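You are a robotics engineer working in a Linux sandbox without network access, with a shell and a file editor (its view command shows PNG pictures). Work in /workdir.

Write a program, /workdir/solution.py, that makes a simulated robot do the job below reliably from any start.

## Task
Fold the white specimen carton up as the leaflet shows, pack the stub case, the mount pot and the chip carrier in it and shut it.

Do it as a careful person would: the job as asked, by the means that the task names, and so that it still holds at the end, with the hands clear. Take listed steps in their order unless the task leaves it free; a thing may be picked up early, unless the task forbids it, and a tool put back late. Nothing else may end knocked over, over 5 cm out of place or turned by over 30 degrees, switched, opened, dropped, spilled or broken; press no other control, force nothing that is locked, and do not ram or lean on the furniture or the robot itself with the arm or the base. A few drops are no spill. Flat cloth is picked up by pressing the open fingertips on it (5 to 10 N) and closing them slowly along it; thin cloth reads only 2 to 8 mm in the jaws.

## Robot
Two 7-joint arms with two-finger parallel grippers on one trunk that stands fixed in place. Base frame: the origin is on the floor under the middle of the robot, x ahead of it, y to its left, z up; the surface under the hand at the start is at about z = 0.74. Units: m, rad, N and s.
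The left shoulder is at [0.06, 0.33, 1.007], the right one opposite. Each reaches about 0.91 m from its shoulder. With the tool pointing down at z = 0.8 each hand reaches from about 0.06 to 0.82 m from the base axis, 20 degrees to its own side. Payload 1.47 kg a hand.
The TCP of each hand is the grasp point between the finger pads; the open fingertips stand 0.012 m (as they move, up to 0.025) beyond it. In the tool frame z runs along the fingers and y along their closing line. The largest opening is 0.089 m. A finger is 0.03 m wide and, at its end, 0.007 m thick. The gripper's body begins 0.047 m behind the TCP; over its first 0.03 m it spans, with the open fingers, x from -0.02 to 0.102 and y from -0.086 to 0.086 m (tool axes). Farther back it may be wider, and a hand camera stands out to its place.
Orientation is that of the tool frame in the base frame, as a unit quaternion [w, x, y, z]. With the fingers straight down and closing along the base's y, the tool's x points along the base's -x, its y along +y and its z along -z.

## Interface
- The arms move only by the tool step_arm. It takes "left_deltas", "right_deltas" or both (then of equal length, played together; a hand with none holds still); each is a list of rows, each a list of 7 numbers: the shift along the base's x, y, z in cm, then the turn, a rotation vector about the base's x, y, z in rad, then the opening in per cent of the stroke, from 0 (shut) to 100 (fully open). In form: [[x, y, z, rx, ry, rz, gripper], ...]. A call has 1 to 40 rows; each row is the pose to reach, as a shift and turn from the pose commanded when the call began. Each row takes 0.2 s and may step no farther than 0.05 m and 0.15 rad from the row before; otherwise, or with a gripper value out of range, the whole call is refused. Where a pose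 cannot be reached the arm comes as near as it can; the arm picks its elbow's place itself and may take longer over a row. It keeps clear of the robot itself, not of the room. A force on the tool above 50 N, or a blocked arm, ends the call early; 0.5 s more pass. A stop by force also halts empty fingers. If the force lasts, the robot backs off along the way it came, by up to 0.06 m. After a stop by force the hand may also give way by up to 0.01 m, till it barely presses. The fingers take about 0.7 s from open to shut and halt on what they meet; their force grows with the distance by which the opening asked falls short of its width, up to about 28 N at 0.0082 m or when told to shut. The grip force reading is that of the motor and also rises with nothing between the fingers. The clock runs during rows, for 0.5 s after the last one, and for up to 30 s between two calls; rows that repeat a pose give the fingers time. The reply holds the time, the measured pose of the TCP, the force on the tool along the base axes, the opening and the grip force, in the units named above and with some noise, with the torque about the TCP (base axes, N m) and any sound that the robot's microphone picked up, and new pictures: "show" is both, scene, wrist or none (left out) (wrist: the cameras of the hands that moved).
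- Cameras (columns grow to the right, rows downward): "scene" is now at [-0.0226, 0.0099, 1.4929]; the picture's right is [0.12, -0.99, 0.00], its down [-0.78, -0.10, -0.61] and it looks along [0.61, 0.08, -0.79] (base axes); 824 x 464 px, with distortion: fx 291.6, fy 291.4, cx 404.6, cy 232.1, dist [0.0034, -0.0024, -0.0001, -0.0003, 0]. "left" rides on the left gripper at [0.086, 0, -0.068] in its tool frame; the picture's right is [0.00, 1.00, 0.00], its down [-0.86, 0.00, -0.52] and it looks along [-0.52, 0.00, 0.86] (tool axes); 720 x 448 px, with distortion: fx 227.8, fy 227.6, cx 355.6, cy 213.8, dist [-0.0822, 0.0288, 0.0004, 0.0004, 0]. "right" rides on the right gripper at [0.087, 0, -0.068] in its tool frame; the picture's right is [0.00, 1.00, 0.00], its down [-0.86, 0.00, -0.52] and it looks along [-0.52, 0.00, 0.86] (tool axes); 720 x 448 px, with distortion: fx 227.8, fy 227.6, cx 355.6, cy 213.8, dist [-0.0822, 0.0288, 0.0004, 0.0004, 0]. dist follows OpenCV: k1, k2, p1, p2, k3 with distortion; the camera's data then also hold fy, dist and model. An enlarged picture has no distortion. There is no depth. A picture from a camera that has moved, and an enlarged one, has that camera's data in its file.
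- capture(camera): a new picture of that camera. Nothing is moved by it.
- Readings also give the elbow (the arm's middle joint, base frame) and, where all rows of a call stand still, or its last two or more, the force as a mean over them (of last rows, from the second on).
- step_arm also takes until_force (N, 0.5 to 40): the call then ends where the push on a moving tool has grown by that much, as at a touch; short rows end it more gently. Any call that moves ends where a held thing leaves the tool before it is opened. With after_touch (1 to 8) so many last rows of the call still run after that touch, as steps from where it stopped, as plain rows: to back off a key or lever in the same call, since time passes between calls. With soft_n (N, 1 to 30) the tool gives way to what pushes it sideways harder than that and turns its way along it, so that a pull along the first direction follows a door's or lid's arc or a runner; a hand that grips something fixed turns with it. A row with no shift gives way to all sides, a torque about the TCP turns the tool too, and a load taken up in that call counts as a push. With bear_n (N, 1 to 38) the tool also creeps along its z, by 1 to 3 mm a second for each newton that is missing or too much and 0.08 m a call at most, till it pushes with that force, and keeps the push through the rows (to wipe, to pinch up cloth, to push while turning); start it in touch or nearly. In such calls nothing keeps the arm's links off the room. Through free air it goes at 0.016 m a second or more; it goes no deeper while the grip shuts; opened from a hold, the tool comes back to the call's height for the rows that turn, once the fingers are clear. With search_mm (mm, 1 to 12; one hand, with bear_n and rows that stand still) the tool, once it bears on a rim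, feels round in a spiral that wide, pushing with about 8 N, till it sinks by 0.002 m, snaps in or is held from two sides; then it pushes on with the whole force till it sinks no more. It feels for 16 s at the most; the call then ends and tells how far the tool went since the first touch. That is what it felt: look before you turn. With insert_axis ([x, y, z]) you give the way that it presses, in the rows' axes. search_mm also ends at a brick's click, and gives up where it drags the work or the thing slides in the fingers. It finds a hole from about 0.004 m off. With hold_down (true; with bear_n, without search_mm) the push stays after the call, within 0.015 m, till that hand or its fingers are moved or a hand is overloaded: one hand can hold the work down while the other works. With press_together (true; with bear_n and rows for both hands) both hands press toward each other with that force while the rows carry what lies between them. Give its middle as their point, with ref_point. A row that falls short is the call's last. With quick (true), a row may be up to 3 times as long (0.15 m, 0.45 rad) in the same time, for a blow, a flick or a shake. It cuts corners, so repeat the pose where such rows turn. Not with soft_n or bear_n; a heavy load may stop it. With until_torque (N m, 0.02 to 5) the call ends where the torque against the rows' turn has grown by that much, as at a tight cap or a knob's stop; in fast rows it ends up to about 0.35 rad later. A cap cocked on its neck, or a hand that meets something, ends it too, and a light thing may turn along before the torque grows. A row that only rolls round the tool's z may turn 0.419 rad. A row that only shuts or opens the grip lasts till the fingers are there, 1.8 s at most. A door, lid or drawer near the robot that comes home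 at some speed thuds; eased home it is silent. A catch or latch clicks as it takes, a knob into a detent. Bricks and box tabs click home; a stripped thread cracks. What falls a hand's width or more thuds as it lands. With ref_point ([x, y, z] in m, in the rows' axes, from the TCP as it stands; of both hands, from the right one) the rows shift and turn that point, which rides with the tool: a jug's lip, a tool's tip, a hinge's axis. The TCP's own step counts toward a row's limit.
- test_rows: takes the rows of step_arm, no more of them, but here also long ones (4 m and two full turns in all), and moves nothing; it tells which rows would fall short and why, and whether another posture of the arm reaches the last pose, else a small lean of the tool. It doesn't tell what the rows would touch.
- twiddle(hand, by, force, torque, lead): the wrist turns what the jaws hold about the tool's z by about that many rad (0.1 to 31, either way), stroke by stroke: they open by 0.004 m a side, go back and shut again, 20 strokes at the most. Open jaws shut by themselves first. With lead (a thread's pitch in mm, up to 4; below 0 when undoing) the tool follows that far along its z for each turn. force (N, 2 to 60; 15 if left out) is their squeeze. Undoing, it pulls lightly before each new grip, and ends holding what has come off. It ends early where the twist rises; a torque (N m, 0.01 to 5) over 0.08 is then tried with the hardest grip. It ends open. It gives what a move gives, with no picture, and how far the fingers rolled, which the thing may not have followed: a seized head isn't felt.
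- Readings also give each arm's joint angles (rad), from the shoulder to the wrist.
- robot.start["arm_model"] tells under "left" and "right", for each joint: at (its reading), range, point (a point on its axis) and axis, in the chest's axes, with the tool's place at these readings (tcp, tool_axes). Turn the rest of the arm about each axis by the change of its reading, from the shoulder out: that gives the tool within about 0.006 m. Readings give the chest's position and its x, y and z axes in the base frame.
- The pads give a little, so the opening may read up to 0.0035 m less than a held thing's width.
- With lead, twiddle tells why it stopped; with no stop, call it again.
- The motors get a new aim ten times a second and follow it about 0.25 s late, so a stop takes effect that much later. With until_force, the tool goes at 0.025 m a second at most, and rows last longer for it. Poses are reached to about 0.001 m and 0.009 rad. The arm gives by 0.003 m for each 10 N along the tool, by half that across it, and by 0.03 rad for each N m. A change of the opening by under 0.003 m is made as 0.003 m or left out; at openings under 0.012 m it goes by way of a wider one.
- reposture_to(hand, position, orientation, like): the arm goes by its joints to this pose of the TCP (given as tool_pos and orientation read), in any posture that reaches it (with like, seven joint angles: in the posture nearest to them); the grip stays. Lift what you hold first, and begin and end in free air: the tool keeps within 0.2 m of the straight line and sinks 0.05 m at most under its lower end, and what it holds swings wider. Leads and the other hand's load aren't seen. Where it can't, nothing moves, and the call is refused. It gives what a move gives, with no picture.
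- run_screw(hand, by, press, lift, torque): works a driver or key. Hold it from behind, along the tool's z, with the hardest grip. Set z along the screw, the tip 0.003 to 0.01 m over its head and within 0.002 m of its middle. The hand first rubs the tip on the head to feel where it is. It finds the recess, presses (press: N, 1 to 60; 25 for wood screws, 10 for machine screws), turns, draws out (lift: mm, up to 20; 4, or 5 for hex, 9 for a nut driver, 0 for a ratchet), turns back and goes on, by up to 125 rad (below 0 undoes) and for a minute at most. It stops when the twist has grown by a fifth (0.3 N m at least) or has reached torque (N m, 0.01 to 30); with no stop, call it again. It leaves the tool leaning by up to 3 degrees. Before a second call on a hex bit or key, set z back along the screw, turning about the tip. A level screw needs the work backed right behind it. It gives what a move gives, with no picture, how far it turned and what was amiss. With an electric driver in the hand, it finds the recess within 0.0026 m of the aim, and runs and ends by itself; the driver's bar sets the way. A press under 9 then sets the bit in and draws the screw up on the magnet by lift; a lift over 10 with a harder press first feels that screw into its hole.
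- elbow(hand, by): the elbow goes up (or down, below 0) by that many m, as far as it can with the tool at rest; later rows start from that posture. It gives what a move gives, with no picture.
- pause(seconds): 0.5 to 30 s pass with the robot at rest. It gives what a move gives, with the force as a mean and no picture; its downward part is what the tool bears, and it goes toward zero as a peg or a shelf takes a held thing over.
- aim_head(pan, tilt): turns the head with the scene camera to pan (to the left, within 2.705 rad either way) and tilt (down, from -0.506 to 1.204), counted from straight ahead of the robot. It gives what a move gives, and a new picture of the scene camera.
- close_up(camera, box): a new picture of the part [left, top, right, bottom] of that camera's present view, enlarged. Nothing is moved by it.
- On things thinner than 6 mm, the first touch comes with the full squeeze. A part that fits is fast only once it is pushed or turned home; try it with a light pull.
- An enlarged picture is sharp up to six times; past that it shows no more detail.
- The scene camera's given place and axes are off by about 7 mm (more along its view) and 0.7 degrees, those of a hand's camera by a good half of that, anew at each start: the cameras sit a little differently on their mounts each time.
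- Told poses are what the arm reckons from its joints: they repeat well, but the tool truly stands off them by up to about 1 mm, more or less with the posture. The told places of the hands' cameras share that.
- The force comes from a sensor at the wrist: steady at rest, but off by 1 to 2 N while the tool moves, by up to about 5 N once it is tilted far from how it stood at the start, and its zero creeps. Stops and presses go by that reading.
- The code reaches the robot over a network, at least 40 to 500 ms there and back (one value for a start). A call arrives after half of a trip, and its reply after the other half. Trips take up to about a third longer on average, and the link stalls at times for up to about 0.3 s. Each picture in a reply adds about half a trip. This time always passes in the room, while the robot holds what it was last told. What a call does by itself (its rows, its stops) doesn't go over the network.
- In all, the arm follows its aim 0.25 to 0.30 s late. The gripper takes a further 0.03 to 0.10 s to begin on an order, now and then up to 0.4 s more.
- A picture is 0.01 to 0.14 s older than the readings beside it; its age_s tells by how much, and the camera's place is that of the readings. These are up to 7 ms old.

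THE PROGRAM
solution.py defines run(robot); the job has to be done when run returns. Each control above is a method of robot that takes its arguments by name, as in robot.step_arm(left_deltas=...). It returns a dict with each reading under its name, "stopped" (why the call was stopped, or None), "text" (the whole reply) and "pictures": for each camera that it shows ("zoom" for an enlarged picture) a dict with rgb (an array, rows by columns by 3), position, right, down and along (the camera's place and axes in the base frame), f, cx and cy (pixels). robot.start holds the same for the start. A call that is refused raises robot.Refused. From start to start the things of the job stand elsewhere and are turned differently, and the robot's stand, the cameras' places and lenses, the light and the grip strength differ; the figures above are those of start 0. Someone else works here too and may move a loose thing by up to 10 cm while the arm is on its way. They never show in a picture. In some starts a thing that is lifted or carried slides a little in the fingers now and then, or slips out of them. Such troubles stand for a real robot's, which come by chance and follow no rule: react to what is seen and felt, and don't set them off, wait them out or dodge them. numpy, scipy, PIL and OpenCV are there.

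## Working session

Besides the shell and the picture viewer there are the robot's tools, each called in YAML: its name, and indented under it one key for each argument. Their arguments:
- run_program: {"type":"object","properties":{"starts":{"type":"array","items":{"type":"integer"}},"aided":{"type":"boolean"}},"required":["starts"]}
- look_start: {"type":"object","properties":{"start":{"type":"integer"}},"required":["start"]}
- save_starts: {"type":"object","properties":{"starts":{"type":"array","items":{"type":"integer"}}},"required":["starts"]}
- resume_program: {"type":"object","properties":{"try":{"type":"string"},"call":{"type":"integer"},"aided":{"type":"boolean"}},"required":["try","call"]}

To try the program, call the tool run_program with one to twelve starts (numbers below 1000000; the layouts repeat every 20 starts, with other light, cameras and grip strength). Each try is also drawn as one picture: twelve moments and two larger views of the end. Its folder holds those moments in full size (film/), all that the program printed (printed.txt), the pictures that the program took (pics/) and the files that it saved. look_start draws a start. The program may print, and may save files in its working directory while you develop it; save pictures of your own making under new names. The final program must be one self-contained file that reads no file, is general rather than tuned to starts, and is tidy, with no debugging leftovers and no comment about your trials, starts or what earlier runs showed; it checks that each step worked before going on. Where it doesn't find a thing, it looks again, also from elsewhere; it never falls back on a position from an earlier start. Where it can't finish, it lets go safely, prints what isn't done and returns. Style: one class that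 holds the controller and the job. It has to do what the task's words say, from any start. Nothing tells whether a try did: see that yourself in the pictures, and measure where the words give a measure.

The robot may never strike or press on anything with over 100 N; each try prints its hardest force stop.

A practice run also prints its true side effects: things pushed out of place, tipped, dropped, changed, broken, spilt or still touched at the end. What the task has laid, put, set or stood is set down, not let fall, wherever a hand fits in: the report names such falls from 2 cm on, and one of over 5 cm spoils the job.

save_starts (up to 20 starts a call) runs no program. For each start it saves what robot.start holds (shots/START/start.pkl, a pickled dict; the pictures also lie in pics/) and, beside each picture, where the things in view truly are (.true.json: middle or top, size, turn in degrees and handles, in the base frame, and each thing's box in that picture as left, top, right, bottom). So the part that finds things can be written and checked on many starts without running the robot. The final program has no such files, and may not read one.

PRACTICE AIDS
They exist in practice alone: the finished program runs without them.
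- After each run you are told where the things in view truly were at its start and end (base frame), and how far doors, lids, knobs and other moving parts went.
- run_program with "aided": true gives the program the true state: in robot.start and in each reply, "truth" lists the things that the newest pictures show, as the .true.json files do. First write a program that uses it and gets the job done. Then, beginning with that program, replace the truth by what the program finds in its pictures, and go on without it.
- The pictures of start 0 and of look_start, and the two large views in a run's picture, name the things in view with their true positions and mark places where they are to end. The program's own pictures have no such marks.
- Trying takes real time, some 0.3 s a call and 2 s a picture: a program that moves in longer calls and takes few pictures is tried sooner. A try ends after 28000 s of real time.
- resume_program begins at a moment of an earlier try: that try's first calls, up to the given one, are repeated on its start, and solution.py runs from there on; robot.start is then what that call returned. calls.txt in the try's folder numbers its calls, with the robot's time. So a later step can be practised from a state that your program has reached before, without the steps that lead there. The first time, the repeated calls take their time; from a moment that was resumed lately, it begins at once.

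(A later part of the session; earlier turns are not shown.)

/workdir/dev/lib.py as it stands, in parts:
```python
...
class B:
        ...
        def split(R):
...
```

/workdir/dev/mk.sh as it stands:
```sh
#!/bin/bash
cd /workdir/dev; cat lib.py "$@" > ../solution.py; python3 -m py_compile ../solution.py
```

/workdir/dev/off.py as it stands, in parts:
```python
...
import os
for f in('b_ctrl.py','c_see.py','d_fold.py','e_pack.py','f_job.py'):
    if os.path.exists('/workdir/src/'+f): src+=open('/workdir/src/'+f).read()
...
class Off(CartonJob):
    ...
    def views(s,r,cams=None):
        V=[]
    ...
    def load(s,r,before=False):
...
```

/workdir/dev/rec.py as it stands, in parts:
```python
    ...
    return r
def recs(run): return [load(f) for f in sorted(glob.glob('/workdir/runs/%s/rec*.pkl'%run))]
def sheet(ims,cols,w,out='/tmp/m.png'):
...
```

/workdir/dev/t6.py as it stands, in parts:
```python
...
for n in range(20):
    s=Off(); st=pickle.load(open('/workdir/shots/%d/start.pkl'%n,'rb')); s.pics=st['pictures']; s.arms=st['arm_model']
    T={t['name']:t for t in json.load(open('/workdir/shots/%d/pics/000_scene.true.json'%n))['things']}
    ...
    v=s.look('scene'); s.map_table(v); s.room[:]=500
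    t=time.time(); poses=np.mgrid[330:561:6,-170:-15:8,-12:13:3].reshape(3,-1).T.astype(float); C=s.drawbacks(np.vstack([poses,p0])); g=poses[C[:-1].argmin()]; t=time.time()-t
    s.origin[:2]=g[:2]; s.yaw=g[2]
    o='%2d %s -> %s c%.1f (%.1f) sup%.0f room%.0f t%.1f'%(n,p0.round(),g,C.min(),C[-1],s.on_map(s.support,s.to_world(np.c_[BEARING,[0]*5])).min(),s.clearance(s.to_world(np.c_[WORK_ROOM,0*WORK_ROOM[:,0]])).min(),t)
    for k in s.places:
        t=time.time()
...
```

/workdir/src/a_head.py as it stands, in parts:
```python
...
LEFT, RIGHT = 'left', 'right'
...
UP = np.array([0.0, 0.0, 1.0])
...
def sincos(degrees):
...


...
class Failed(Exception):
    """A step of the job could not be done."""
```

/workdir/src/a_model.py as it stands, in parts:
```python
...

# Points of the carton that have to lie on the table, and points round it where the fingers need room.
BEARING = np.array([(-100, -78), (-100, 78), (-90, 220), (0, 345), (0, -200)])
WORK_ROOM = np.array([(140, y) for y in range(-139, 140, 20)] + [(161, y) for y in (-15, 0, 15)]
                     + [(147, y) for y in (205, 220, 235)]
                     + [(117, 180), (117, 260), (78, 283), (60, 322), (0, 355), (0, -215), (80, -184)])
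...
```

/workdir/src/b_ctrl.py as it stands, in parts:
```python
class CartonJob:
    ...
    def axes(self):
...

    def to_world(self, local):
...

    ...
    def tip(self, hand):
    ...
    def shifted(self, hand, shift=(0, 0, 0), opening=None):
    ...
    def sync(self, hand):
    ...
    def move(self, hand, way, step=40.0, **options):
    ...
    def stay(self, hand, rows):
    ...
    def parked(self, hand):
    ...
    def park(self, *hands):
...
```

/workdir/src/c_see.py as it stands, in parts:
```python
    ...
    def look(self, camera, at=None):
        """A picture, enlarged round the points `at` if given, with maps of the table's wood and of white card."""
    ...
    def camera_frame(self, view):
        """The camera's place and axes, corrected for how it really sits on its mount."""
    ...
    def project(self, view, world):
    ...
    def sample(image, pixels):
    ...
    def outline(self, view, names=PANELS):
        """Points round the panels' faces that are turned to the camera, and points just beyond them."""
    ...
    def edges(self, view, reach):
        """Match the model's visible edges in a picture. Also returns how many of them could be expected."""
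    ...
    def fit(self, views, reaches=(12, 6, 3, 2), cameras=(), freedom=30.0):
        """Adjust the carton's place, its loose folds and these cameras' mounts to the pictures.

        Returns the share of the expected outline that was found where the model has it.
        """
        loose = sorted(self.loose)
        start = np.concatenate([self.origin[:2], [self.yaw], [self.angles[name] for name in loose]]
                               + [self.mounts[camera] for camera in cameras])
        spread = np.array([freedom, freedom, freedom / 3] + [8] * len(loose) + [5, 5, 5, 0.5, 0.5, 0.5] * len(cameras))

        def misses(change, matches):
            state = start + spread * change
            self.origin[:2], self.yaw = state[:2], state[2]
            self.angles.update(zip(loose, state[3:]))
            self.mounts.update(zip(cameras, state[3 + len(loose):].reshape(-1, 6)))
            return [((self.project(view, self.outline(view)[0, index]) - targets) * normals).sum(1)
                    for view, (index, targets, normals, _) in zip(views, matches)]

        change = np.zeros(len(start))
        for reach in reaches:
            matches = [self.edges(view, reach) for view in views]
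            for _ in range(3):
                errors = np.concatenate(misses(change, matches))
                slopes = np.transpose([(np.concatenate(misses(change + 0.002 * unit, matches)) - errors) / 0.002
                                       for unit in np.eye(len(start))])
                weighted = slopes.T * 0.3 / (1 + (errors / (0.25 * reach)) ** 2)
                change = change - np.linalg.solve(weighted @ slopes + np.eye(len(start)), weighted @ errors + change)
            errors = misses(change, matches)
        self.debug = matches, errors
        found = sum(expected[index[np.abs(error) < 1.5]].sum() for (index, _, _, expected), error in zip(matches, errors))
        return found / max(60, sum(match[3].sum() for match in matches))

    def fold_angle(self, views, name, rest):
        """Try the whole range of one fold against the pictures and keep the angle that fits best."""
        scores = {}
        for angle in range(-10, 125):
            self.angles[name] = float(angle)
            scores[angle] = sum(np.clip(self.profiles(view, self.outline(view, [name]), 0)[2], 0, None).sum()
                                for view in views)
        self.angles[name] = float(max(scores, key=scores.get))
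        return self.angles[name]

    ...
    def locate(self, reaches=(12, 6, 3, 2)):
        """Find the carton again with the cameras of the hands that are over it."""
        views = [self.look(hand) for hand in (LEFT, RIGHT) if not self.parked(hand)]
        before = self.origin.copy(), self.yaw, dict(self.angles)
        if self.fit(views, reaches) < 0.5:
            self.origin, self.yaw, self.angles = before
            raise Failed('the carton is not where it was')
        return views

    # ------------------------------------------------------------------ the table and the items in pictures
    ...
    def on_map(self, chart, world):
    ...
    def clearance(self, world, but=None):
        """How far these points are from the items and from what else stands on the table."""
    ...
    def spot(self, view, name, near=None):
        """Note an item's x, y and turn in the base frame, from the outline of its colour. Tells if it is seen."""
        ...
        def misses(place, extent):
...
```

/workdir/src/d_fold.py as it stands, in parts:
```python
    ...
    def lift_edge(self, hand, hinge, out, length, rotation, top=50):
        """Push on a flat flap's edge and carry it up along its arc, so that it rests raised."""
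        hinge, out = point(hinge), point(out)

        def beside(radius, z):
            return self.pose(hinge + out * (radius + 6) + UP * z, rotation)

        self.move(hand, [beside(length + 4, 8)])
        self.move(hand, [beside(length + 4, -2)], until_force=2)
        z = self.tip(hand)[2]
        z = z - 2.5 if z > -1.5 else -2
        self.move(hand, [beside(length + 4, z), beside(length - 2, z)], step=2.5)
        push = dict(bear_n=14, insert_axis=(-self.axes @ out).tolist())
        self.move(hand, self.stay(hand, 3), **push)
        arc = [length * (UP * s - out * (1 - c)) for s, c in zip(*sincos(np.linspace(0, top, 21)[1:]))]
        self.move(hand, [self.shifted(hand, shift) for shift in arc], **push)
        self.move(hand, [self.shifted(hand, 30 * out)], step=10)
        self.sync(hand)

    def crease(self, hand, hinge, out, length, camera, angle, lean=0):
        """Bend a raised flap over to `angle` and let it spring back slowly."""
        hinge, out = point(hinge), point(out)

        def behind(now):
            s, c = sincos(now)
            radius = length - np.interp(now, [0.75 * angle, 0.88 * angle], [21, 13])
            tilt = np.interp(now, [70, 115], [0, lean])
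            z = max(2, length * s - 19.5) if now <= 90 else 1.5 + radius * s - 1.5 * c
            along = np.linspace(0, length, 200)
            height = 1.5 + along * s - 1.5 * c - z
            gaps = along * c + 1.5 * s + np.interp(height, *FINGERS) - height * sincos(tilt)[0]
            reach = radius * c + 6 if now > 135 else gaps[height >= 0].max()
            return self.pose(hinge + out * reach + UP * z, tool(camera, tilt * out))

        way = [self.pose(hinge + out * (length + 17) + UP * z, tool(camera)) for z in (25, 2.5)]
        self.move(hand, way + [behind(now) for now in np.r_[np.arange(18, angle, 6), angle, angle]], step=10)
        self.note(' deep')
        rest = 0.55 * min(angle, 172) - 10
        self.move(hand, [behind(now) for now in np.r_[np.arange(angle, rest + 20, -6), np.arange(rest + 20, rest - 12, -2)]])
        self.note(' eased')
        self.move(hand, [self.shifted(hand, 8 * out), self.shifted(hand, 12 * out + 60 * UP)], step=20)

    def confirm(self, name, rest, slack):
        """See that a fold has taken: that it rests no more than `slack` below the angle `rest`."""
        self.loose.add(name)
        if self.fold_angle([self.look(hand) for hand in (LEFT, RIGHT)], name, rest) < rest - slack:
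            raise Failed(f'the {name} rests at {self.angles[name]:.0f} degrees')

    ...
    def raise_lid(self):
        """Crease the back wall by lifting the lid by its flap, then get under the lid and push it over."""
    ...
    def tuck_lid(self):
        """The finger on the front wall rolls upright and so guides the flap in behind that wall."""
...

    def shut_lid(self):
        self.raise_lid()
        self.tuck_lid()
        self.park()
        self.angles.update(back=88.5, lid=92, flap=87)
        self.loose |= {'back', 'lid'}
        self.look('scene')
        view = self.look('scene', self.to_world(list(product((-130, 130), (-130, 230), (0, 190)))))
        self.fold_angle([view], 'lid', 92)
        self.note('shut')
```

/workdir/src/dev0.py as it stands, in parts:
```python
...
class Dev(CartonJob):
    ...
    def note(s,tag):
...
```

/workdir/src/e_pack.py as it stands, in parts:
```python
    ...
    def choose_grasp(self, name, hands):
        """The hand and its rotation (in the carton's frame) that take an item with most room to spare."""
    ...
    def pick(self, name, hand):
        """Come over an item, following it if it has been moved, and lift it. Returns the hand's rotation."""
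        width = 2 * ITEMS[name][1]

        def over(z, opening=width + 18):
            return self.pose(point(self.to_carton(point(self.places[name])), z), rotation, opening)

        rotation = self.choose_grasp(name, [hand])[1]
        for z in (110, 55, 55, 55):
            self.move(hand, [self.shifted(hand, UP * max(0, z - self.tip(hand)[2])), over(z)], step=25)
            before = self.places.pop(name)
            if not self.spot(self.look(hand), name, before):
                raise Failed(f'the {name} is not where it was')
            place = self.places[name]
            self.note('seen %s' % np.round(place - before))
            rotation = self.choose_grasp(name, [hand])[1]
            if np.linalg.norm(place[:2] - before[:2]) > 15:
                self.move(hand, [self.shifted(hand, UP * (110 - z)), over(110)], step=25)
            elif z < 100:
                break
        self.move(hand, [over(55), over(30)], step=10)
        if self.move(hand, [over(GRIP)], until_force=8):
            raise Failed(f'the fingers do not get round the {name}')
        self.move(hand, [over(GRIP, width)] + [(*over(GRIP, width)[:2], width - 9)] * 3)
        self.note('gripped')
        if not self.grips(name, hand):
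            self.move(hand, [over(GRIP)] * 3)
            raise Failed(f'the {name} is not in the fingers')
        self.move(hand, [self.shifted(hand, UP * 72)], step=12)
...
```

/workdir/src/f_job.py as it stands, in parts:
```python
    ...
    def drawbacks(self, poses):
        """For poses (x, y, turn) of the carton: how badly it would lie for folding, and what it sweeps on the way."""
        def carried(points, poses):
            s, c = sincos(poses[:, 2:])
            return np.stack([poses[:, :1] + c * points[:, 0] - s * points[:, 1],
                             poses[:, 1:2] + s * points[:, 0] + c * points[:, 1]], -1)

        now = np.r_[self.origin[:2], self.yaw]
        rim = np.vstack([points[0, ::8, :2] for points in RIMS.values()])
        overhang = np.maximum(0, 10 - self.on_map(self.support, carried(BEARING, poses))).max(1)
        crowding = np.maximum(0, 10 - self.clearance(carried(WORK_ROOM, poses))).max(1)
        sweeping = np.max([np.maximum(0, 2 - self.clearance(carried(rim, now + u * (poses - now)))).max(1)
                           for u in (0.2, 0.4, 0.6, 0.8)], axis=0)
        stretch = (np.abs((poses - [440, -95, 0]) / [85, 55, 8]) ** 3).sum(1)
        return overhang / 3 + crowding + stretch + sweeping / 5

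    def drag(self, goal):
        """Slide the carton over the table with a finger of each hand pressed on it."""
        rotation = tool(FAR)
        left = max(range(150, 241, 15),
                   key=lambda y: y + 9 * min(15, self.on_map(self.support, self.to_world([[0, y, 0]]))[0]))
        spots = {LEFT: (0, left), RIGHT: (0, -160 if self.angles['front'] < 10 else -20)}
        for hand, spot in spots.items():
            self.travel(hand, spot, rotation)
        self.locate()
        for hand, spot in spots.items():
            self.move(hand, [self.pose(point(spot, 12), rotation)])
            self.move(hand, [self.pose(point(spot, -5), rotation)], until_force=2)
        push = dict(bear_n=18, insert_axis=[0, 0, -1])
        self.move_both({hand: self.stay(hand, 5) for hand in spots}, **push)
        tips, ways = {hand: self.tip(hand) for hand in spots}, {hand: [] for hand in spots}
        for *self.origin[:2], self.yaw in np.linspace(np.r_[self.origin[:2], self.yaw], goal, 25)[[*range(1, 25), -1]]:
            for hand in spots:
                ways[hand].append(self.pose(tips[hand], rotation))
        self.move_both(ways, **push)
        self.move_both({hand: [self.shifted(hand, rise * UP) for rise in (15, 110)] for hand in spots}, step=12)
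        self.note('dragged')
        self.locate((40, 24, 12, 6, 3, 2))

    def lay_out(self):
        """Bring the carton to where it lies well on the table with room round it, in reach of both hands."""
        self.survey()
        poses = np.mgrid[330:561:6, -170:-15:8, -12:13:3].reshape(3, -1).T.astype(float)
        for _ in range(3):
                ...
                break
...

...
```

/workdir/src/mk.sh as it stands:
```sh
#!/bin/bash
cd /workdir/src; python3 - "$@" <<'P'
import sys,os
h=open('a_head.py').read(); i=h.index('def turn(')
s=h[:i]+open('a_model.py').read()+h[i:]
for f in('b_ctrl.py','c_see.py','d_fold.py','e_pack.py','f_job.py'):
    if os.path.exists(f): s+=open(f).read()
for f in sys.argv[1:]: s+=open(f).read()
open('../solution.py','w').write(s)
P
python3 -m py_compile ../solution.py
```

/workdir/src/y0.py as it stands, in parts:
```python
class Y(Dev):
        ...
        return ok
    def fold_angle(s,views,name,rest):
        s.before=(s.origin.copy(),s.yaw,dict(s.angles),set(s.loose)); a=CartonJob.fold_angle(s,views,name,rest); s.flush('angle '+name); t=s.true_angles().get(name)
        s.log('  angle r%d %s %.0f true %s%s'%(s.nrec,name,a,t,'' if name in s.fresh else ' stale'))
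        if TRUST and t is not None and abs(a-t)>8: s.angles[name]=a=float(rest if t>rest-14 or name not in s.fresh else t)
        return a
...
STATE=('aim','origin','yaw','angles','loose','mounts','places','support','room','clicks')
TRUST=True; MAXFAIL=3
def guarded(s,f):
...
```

View /tmp/m.png

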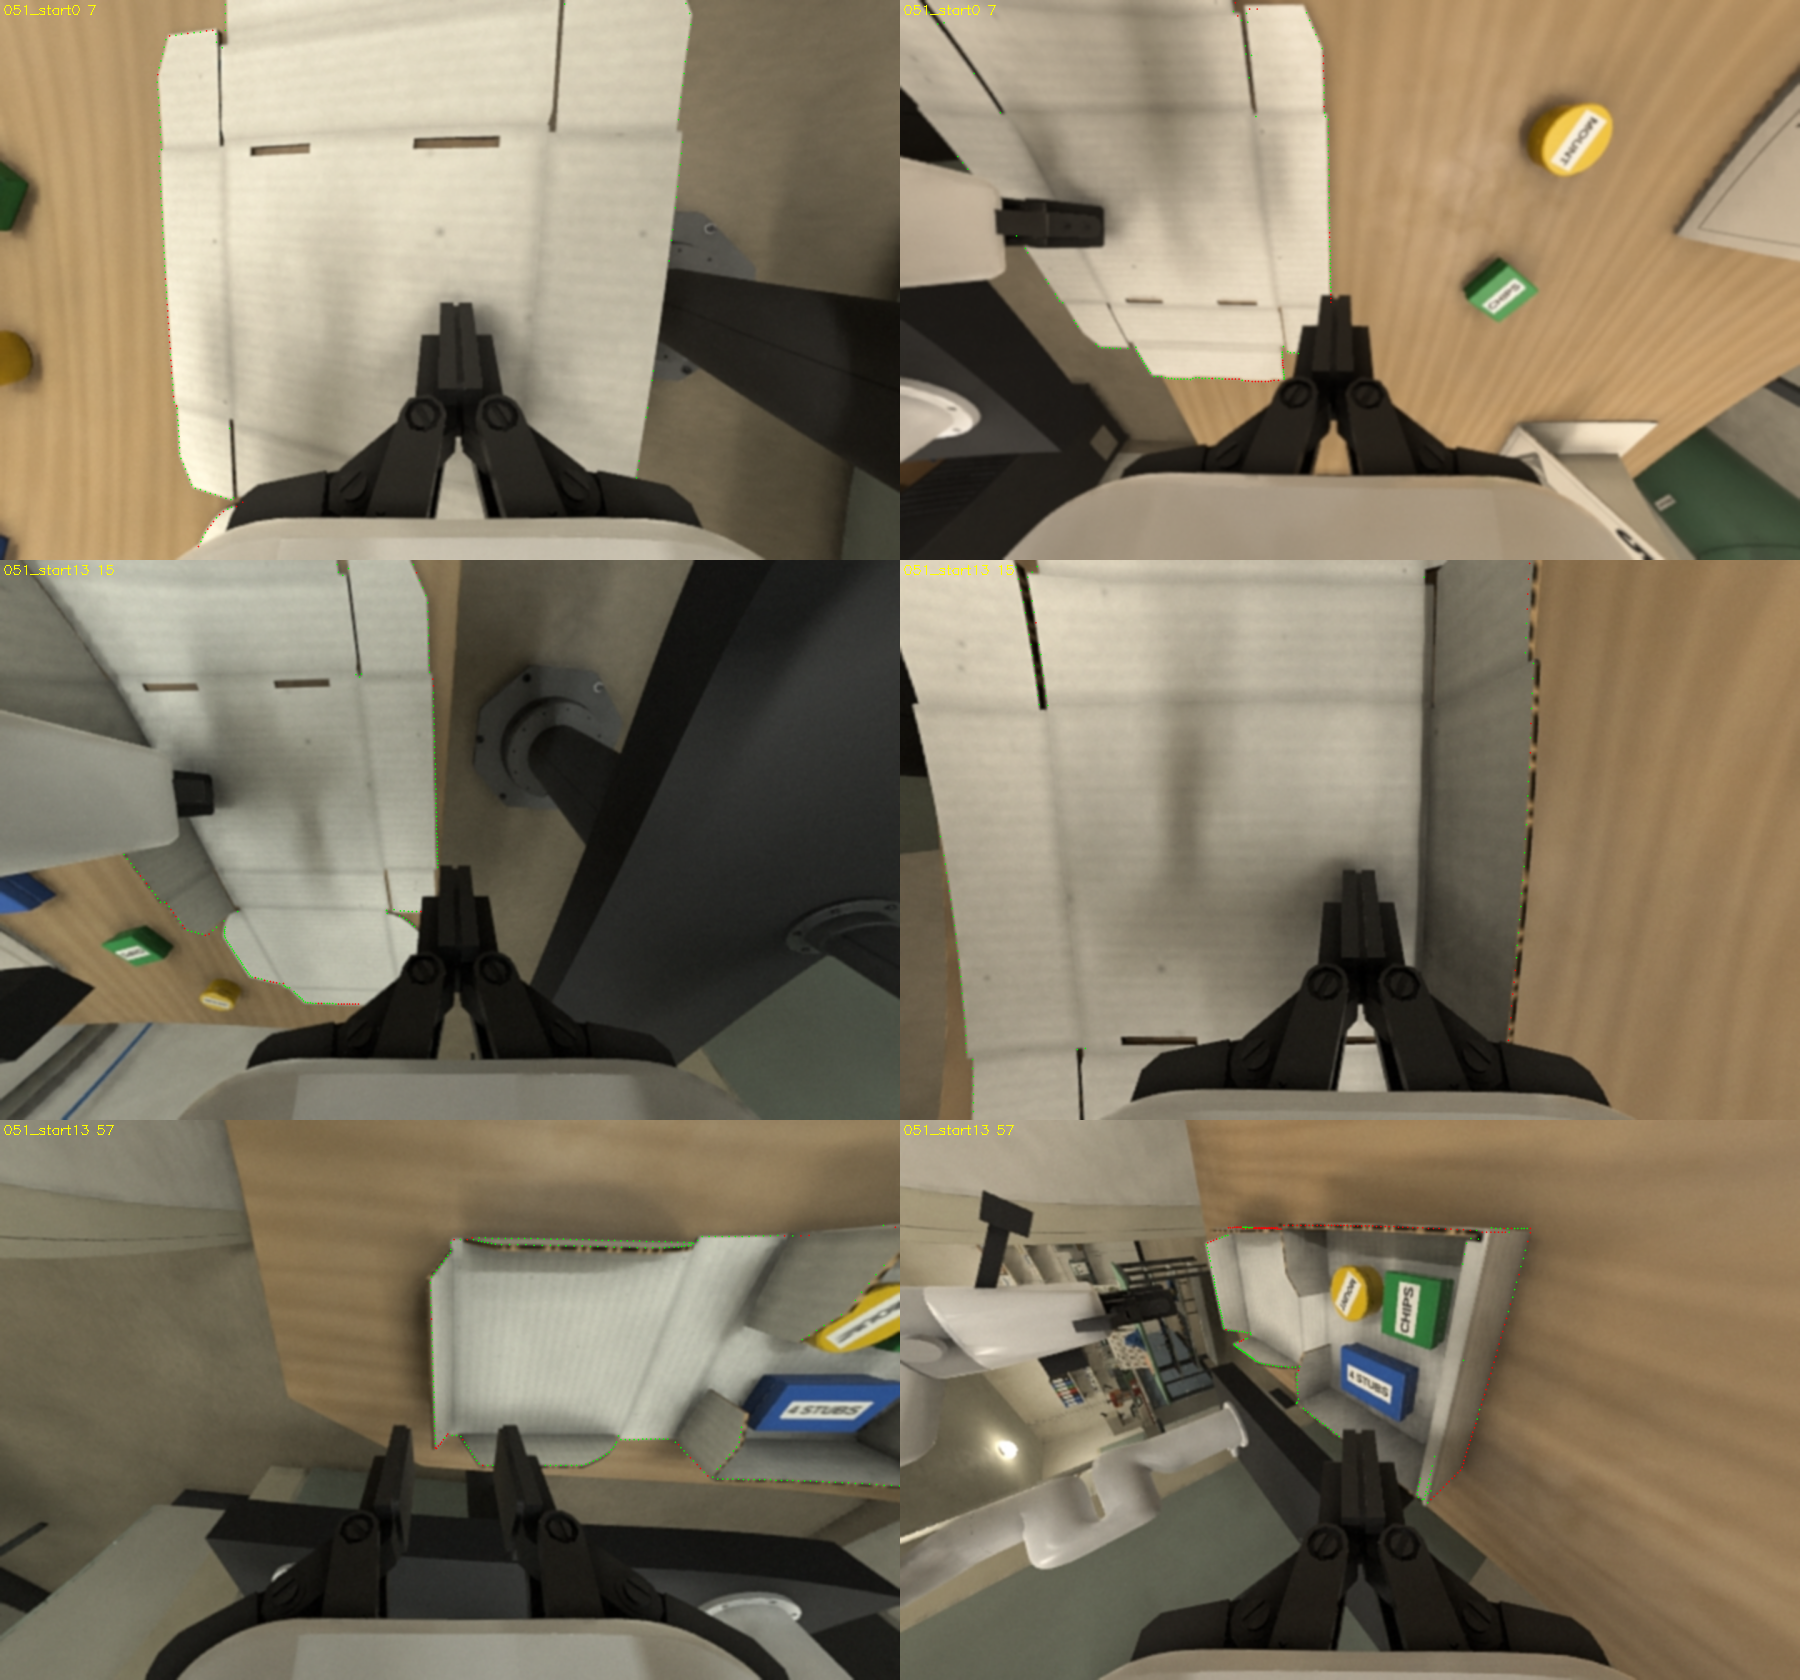

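```bash
cd /workdir/dev; cat > t8.py <<'P'
from off import *
rng=np.random.default_rng(1)
def stray(s,V):
    bad=0;n=0
    for v in V:
        pts=s.outline(v); px=s.project(v,pts[0]); pr=s.project(v,pts[0]-5*(pts[2]-pts[0])); ok=np.linalg.norm(px-pr,axis=1)>1.2
        w=s.sample(v['table'],pr[None])[0]>0.9; c=s.sample(v['card'],pr[None])[0]>np.maximum(30,0.6*s.sample(v['red'],pr[None])[0])
        bad+=(w&ok).sum(); n+=((w|c)&ok).sum()
    return bad/max(n,1),n
G=[];B=[]
for run in sys.argv[1:]:
  for f in sorted(glob.glob('/workdir/runs/%s/rec*.pkl'%run)):
    r=load(f)
    if r['tag']!='fit' or 'scene' in r['pics']: continue
    s=Off(); V=s.views(r); s.load(r); e=s.origin.copy(),s.yaw; st=stray(s,V); m=sum(len(s.edges(v,3)[0]) for v in V); G.append((f[-20:],round(st[0],3),st[1],m))
    for k in range(2):
        s.load(r); a=rng.uniform(0,6.3) if k else rng.choice([1,-1])*np.pi/2+np.radians(s.yaw); d=rng.uniform(10,50 if k==0 else 100); s.origin[:2]+=d*np.array([np.cos(a),np.sin(a)]); q=s.fit(V)
        off=np.linalg.norm(s.origin-e[0])
        if off>3: st=stray(s,V); B.append((round(st[0],3),st[1],round(q,2),round(off),sum(len(x[0]) for x in s.debug[0]),f[-20:]))
print('good worst',sorted(G,key=lambda g:-g[1])[:6],'min matched',sorted(g[3] for g in G)[:6],len(G))
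print(len(B)); [print(b) for b in sorted(B)[:14]]
P
time python3 t8.py 051_start0 051_start8 051_start12 051_start13 | sed 's/np.float64//g; s/np.int64//g'
```

```text
good worst [('1_start13/rec057.pkl', (0.098), (1887), 392), ('1_start13/rec058.pkl', (0.085), (1785), 395), ('1_start12/rec040.pkl', (0.054), (1914), 446), ('1_start13/rec039.pkl', (0.04), (1809), 487), ('1_start12/rec041.pkl', (0.038), (1388), 336), ('1_start12/rec046.pkl', (0.027), (1197), 181)] min matched [131, 147, 152, 173, 181, 181] 79
133
((0.0), (2123), (0.41), 3, 199, '51_start8/rec010.pkl')
((0.002), (1827), (0.44), 5, 173, '1_start12/rec037.pkl')
((0.002), (1874), (0.18), 4, 136, '51_start0/rec005.pkl')
((0.003), (1198), (0.0), 82, 50, '51_start0/rec007.pkl')
((0.003), (1637), (0.35), 31, 66, '1_start13/rec010.pkl')
((0.005), (1863), (0.67), 16, 142, '51_start0/rec006.pkl')
((0.006), (1586), (0.12), 56, 9, '1_start13/rec006.pkl')
((0.006), (1881), (0.53), 19, 140, '1_start13/rec006.pkl')
((0.007), (1166), (0.77), 5, 161, '1_start13/rec047.pkl')
((0.007), (1212), (0.74), 11, 139, '1_start12/rec046.pkl')
((0.007), (1856), (0.48), 18, 126, '51_start0/rec014.pkl')
((0.008), (1675), (0.52), 22, 110, '51_start0/rec007.pkl')
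((0.008), (1852), (0.47), 17, 138, '51_start0/rec010.pkl')
((0.008), (1956), (0.48), 15, 143, '51_start8/rec019.pkl')
real	0m19.212s
user	0m18.807s
sys	0m0.230s
```

```bash
cd /workdir/src; python3 - <<'P'
s=open('c_see.py').read()
a=s.index("            errors = misses(change, matches)\n        self.debug"); b=s.index("    def fold_angle(")
s=s[:a]+'''            misses(change, matches)
        return self.agreement(views)

    def agreement(self, views):
        """The share of the outline against the table that is seen where the model has it, across or along."""
        found, wanted = np.zeros(2), np.zeros(2)
        for view in views:
            points = self.outline(view)
            index, targets, normals, expected = self.edges(view, 8)
            errors = np.abs(((self.project(view, points[0, index]) - targets) * normals).sum(1))
            slack = np.maximum(1.5, 3 * view['f'] / np.linalg.norm(points[0, index] - self.camera_frame(view)[0], axis=1))
            ways = np.abs((points[1] - points[0]) @ self.axes[:, :2]) > 0.7
            found += ways[index[(errors < slack) & expected[index]]].sum(0)
            wanted += ways[expected].sum(0)
        self.debug = found, wanted
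        return (found / np.maximum(wanted, 15)).min()

'''+s[b:]
s=s.replace('''        """Adjust the carton's place, its loose folds and these cameras' mounts to the pictures.

        Returns the share of the expected outline that was found where the model has it.
        """''','''        """Adjust the carton's place, its loose folds and these cameras' mounts to the pictures; tell how well."""''')
open('c_see.py','w').write(s)
P
cd ../dev; cat > t8.py <<'P'
from off import *
rng=np.random.default_rng(1)
G=[];B=[];S=[];n=0
for run in sys.argv[1:]:
  for f in sorted(glob.glob('/workdir/runs/%s/rec*.pkl'%run)):
    r=load(f)
    if r['tag']!='fit': continue
    s=Off(); V=s.views(r); s.load(r); e=s.origin.copy(),s.yaw; q=s.agreement(V)
    if len(V)>3 or len(V)==1 and 'scene' in r['pics']: S.append(round(q,2)); continue
    G.append((round(q,2),f[-15:-4],s.debug))
    for k in range(2):
        n+=1; s.load(r); a=rng.uniform(0,6.3) if k else rng.choice([1,-1])*np.pi/2+np.radians(s.yaw); d=rng.uniform(10,50 if k==0 else 100); s.origin[:2]+=d*np.array([np.cos(a),np.sin(a)]); q=s.fit(V,(24,12,6,3,2))
        off=np.linalg.norm(s.origin-e[0])
        if off>4: B.append((round(q,2),round(off),f[-15:-4],s.debug))
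print('scene/cal',S); print('good worst'); [print(g) for g in sorted(G,key=lambda g:g[0])[:9]]
print(len(B),'of',n); [print(b) for b in sorted(B,key=lambda b:-b[0])[:8]]
P
time python3 t8.py 051_start0 051_start8 051_start12 051_start13 | sed 's/np.float64//g; s/np.int64//g; s/array//g'
```

```text
scene/cal [(0.97), (0.93), (0.91), (0.92), (0.99), (0.94), (1.0), (0.99), (1.0), (0.97), (1.0), (0.99), (0.91), (0.95), (0.96), (0.95)]
good worst
((0.42), 'rt13/rec055', (([19., 78.]), ([45., 88.])))
((0.47), 'rt12/rec046', (([27., 87.]), ([58., 94.])))
((0.59), 'rt13/rec057', (([ 58., 127.]), ([ 94., 215.])))
((0.6), 'rt13/rec042', (([ 43., 106.]), ([ 72., 114.])))
((0.64), 'rt13/rec047', (([ 47., 107.]), ([ 74., 114.])))
((0.65), 'rt13/rec052', (([41., 94.]), ([63., 99.])))
((0.69), 'rt13/rec058', (([ 52., 174.]), ([ 75., 197.])))
((0.71), 'art8/rec010', (([ 84., 304.]), ([118., 314.])))
((0.71), 'rt12/rec043', (([60., 98.]), ([ 85., 104.])))
91 of 158
((0.88), 5, 'rt12/rec043', (([34., 92.]), ([ 38., 104.])))
((0.69), 7, 'rt13/rec042', (([ 20., 102.]), ([ 29., 112.])))
((0.6), 9, 'rt13/rec052', (([ 9., 84.]), ([15., 99.])))
((0.38), 41, 'rt12/rec035', (([ 8., 22.]), ([18., 58.])))
((0.37), 19, 'rt13/rec029', (([48., 42.]), ([ 77., 113.])))
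((0.35), 31, 'rt12/rec014', (([ 8., 62.]), ([ 21., 175.])))
((0.33), 7, 'rt13/rec050', (([ 5., 87.]), ([ 12., 100.])))
((0.28), 59, 'rt13/rec036', (([ 9., 17.]), ([29., 60.])))
real	0m24.400s
user	0m24.242s
sys	0m0.296s
```

```bash
cd /workdir/src; python3 - <<'P'
s=open('d_fold.py').read()
a=s.index("        self.move(hand, [beside(length + 4, 8)])"); b=s.index("    def crease(")
s=s[:a]+'''        push = dict(bear_n=14, insert_axis=(-self.axes @ out).tolist())
        arc = [length * (UP * s - out * (1 - c)) for s, c in zip(*sincos(np.linspace(0, top, 21)[1:]))]
        for _ in range(3):
            self.move(hand, [beside(length + 5, 45), beside(length + 5, 8)])
            touched = self.move(hand, [beside(length + 5, -5)], until_force=2)
            z = self.tip(hand)[2] - 2.5 if touched else -3.5
            self.move(hand, [beside(length + 5, z), beside(length - 2, z)], step=2.5)
            self.move(hand, self.stay(hand, 3), **push)
            self.move(hand, [self.shifted(hand, shift) for shift in arc], **push)
            if (self.tip(hand) - hinge) @ out > length / 4:
                self.move(hand, [self.shifted(hand, 30 * out)], step=10)
                self.sync(hand)
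                return
            self.note('slid over')
        raise Failed("the finger slides over the card's edge")

'''+s[b:]
s=s.replace("for hand in (LEFT, RIGHT)], name, rest) < rest","for hand in (LEFT, RIGHT)], name) < rest")
a=s.index("    def shut_lid(")
s=s[:a]+'''    def shut_lid(self):
        self.raise_lid()
        self.tuck_lid()
        self.park()
        self.angles.update(back=88, lid=92, flap=86)
        self.loose |= {'back', 'lid'}
        self.look('scene')
        view = self.look('scene', self.to_world(list(product((-130, 130), (-130, 230), (0, 190)))))
        top = self.project(view, self.to_world(np.moveaxis(np.mgrid[-65:66:3, -60:66:3, 52:53][..., 0], 0, -1)))
        colours = self.sample(view['rgb'], top).reshape(-1, 3)
        colours /= colours.sum(1, keepdims=True)
        coloured = np.mean(np.abs(colours - np.median(colours, axis=0)).max(1) > 0.06)
        self.note('coloured %.3f' % coloured)
        if coloured > 0.03:
            self.angles.update(back=52, lid=55, flap=69)
            raise Failed('the lid has sprung open')
        if self.fold_angle([view], 'lid') < 87:
            raise Failed('the lid stands ajar')
        self.note('shut')
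'''
open('d_fold.py','w').write(s)

s=open('c_see.py').read()
s=s.replace("def fold_angle(self, views, name, rest):","def fold_angle(self, views, name):")
s=s.replace('''        """Find the carton again with the cameras of the hands that are over it."""
        views = [self.look(hand) for hand in (LEFT, RIGHT) if not self.parked(hand)]
''','''        """Find the carton again, from the head and from the hands that are over it."""
        views = [self.look(hand) for hand in (LEFT, RIGHT) if not self.parked(hand)] + [self.look('scene')]
''').replace("if self.fit(views, reaches) < 0.5:","if self.fit(views, reaches) < 0.4:").replace("""            raise Failed('the carton is not where it was')
        return views
""","""            raise Failed('the carton is not where it was')
""")
open('c_see.py','w').write(s)

s=open('a_model.py').read()
s=s.replace('''# Points of the carton that have to lie on the table, and points round it where the fingers need room.
BEARING = np.array([(-100, -78), (-100, 78), (-90, 220), (0, 345), (0, -200)])
''','''# Points of the carton that have to lie on the table; edges that are lifted, and so have to lie well on it or well
# over its rim; and points round the carton where the fingers need room.
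BEARING = np.array([(-100, -78), (-100, 78), (-90, 220), (0, 335), (0, -200)])
LIFTED = np.array([(-130, -15), (-130, 15), (-117, 205), (-117, 235)])
''')
open('a_model.py','w').write(s)

s=open('f_job.py').read()
s=s.replace('''        crowding = np.maximum(0, 10 - self.clearance(carried(WORK_ROOM, poses))).max(1)
''','''        edges = self.on_map(self.support, carried(LIFTED, poses))
        snagging = (np.clip(np.minimum(edges + 10, 24 - edges), 0, 6) + 0.4 * (edges < 0)).max(1)
        crowding = np.maximum(0, 14 - self.clearance(carried(WORK_ROOM, poses))).max(1)
''').replace("return overhang / 3 + crowding + stretch + sweeping / 5","return overhang / 3 + snagging + (crowding / 5) ** 2 + stretch + sweeping / 5")
s=s.replace('''        for *self.origin[:2], self.yaw in np.linspace(np.r_[self.origin[:2], self.yaw], goal, 25)[[*range(1, 25), -1]]:
''','''        way = goal - np.r_[self.origin[:2], self.yaw]
        beyond = 1 + 4 / max(4, np.linalg.norm(way * [1, 1, 3.5]))  # the fingers give, so the carton lags
        for *self.origin[:2], self.yaw in goal + np.outer(np.r_[np.linspace(0, beyond, 25)[1:], beyond] - 1, way):
''').replace("poses = np.mgrid[330:561:6, -170:-15:8, -12:13:3]","poses = np.mgrid[330:561:5, -170:-15:8, -9:10:3]")
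open('f_job.py','w').write(s)

s=open('e_pack.py').read()
a=s.index("        rotation = self.choose_grasp(name, [hand])[1]\n        for z in"); b=s.index("        self.move(hand, [over(55), over(30)]")
s=s[:a]+'''        z = 110
        for _ in range(7):
            rotation = self.choose_grasp(name, [hand])[1]
            self.move(hand, [self.shifted(hand, UP * max(0, z - self.tip(hand)[2])), over(z)], step=25)
            before = self.places[name]
            seen = self.spot(self.look(hand), name, before)
            still = seen and np.linalg.norm((self.places[name] - before)[:2]) < 8
            self.note('seen %s' % np.round(self.places[name] - before))
            if still and z < 100:
                break
            if not seen and z > 110:
                raise Failed(f'the {name} is not where it was')
            z = 55 if still else 110 if seen else 170
        else:
            raise Failed(f'the {name} does not stay in one place')
        rotation = self.choose_grasp(name, [hand])[1]
'''+s[b:]
open('e_pack.py','w').write(s)
s=open('y0.py').read()
s=s.replace("def fold_angle(s,views,name,rest):","def fold_angle(s,views,name):").replace("CartonJob.fold_angle(s,views,name,rest)","CartonJob.fold_angle(s,views,name)")
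s='\n'.join(l for l in s.split('\n') if 'if TRUST and' not in l).replace("TRUST=True; MAXFAIL=3","MAXFAIL=4")
open('y0.py','w').write(s)
P
./mk.sh dev0.py y0.py; cd ../dev; sed -i "s/s.pics=st\['pictures'\]/s.pic=st['pictures']['scene']/; s/330:561:6,-170:-15:8,-12:13:3/330:561:5,-170:-15:8,-9:10:3/; s/^    for k in s.places:/    o+=' e%s'%s.on_map(s.support,s.to_world(np.c_[LIFTED,[0]*4])).round()\n    for k in ():/" t6.py; python3 t6.py
```

```text
 0 [503. -10.   0.] -> [ 490. -114.    0.] c0.6 (15.6) sup11 room52 t1.0 e[ 41.  33. -11. -19.]
 1 [428.  57. -11.] -> [440. -98.   0.] c0.0 (41.0) sup66 room27 t0.9 e[40. 39. 41. 39.]
 2 [467.  82.  20.] -> [440. -82.   0.] c0.0 (63.5) sup50 room15 t0.9 e[24. 24. 33. 33.]
 3 [ 518. -119.   33.] -> [445. -66.   3.] c0.6 (77.2) sup11 room16 t0.9 e[-17. -16. -13. -17.]
 4 [ 440. -132.    3.] -> [ 400. -114.    0.] c0.1 (14.2) sup78 room15 t1.0 e[48. 48. 61. 61.]
 5 [477.   3.  23.] -> [430. -98.   0.] c0.0 (32.5) sup104 room15 t0.8 e[74. 74. 87. 87.]
 6 [ 506. -143.   16.] -> [480. -98.   0.] c0.1 (15.1) sup57 room28 t0.9 e[28. 28. 41. 41.]
 7 [402.  92.  27.] -> [395. -74.   3.] c0.3 (97.2) sup57 room14 t1.0 e[32. 30. 33. 32.]
 8 [ 347. -154.  -17.] -> [360. -98.   3.] c0.9 (50.7) sup70 room13 t1.0 e[49. 45. 46. 45.]
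 9 [355. -35. -12.] -> [465. -90.   0.] c1.1 (24.6) sup105 room13 t0.9 e[101. 101. 114. 114.]
10 [463.   0.  25.] -> [450. -98.   3.] c0.5 (71.8) sup12 room24 t0.9 e[-13. -15. -12. -13.]
11 [368. 107.  13.] -> [360. -74.   0.] c0.9 (78.9) sup70 room14 t0.9 e[40. 40. 53. 53.]
12 [556. -89.   9.] -> [480. -98.   3.] c0.6 (15.7) sup13 room72 t0.9 e[-11. -13. -14. -15.]
13 [ 603. -215.   25.] -> [ 480. -114.    0.] c0.1 (48.0) sup54 room15 t0.9 e[24. 24. 37. 37.]
14 [551.  79.  15.] -> [490. -98.   3.] c0.7 (75.5) sup12 room24 t0.9 e[-13. -15. -12. -13.]
15 [375.   7.  15.] -> [400. -98.   0.] c0.1 (29.4) sup54 room15 t0.9 e[26. 24. 33. 33.]
16 [379. -17.  -3.] -> [370. -66.   0.] c0.7 (4.5) sup73 room16 t0.8 e[58. 61. 75. 75.]
17 [550. -48.   7.] -> [475. -90.   0.] c0.1 (3.5) sup47 room73 t0.9 e[24. 27. 63. 65.]
18 [382. -23.   9.] -> [415. -90.   0.] c0.0 (24.3) sup41 room17 t0.8 e[55. 54. 60. 59.]
19 [368.  39.   3.] -> [ 400. -106.    3.] c0.2 (17.5) sup114 room15 t0.7 e[89. 87. 90. 89.]
```

```bash
cd /workdir/src; python3 - <<'P'
s=open('f_job.py').read()
s=s.replace("self.clearance(carried(WORK_ROOM, poses))","self.clearance(carried(np.vstack([WORK_ROOM, rim]), poses))").replace("for u in (0.2, 0.4, 0.6, 0.8)]","for u in (0.15, 0.3, 0.45, 0.6, 0.8)]").replace("sweeping / 5","sweeping / 3")
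open('f_job.py','w').write(s)
P
./mk.sh dev0.py y0.py; cd ../dev; python3 t6.py | cut -c1-75 | sed -n '5p;9,12p;17p;20p'
```

```text
 4 [ 440. -132.    3.] -> [ 400. -114.    0.] c0.1 (14.2) sup78 room15 t1.3
 8 [ 347. -154.  -17.] -> [360. -98.   3.] c0.9 (50.7) sup70 room13 t1.3 e[
 9 [355. -35. -12.] -> [350. -98.   3.] c1.6 (24.6) sup12 room18 t1.2 e[-13
10 [463.   0.  25.] -> [450. -98.   3.] c0.5 (71.8) sup12 room24 t1.2 e[-13
11 [368. 107.  13.] -> [360. -74.   0.] c0.9 (78.9) sup70 room14 t1.3 e[40.
16 [379. -17.  -3.] -> [370. -66.   0.] c0.7 (4.5) sup73 room16 t1.1 e[58. 
19 [368.  39.   3.] -> [ 400. -106.    3.] c0.2 (17.5) sup114 room15 t1.2 e
```

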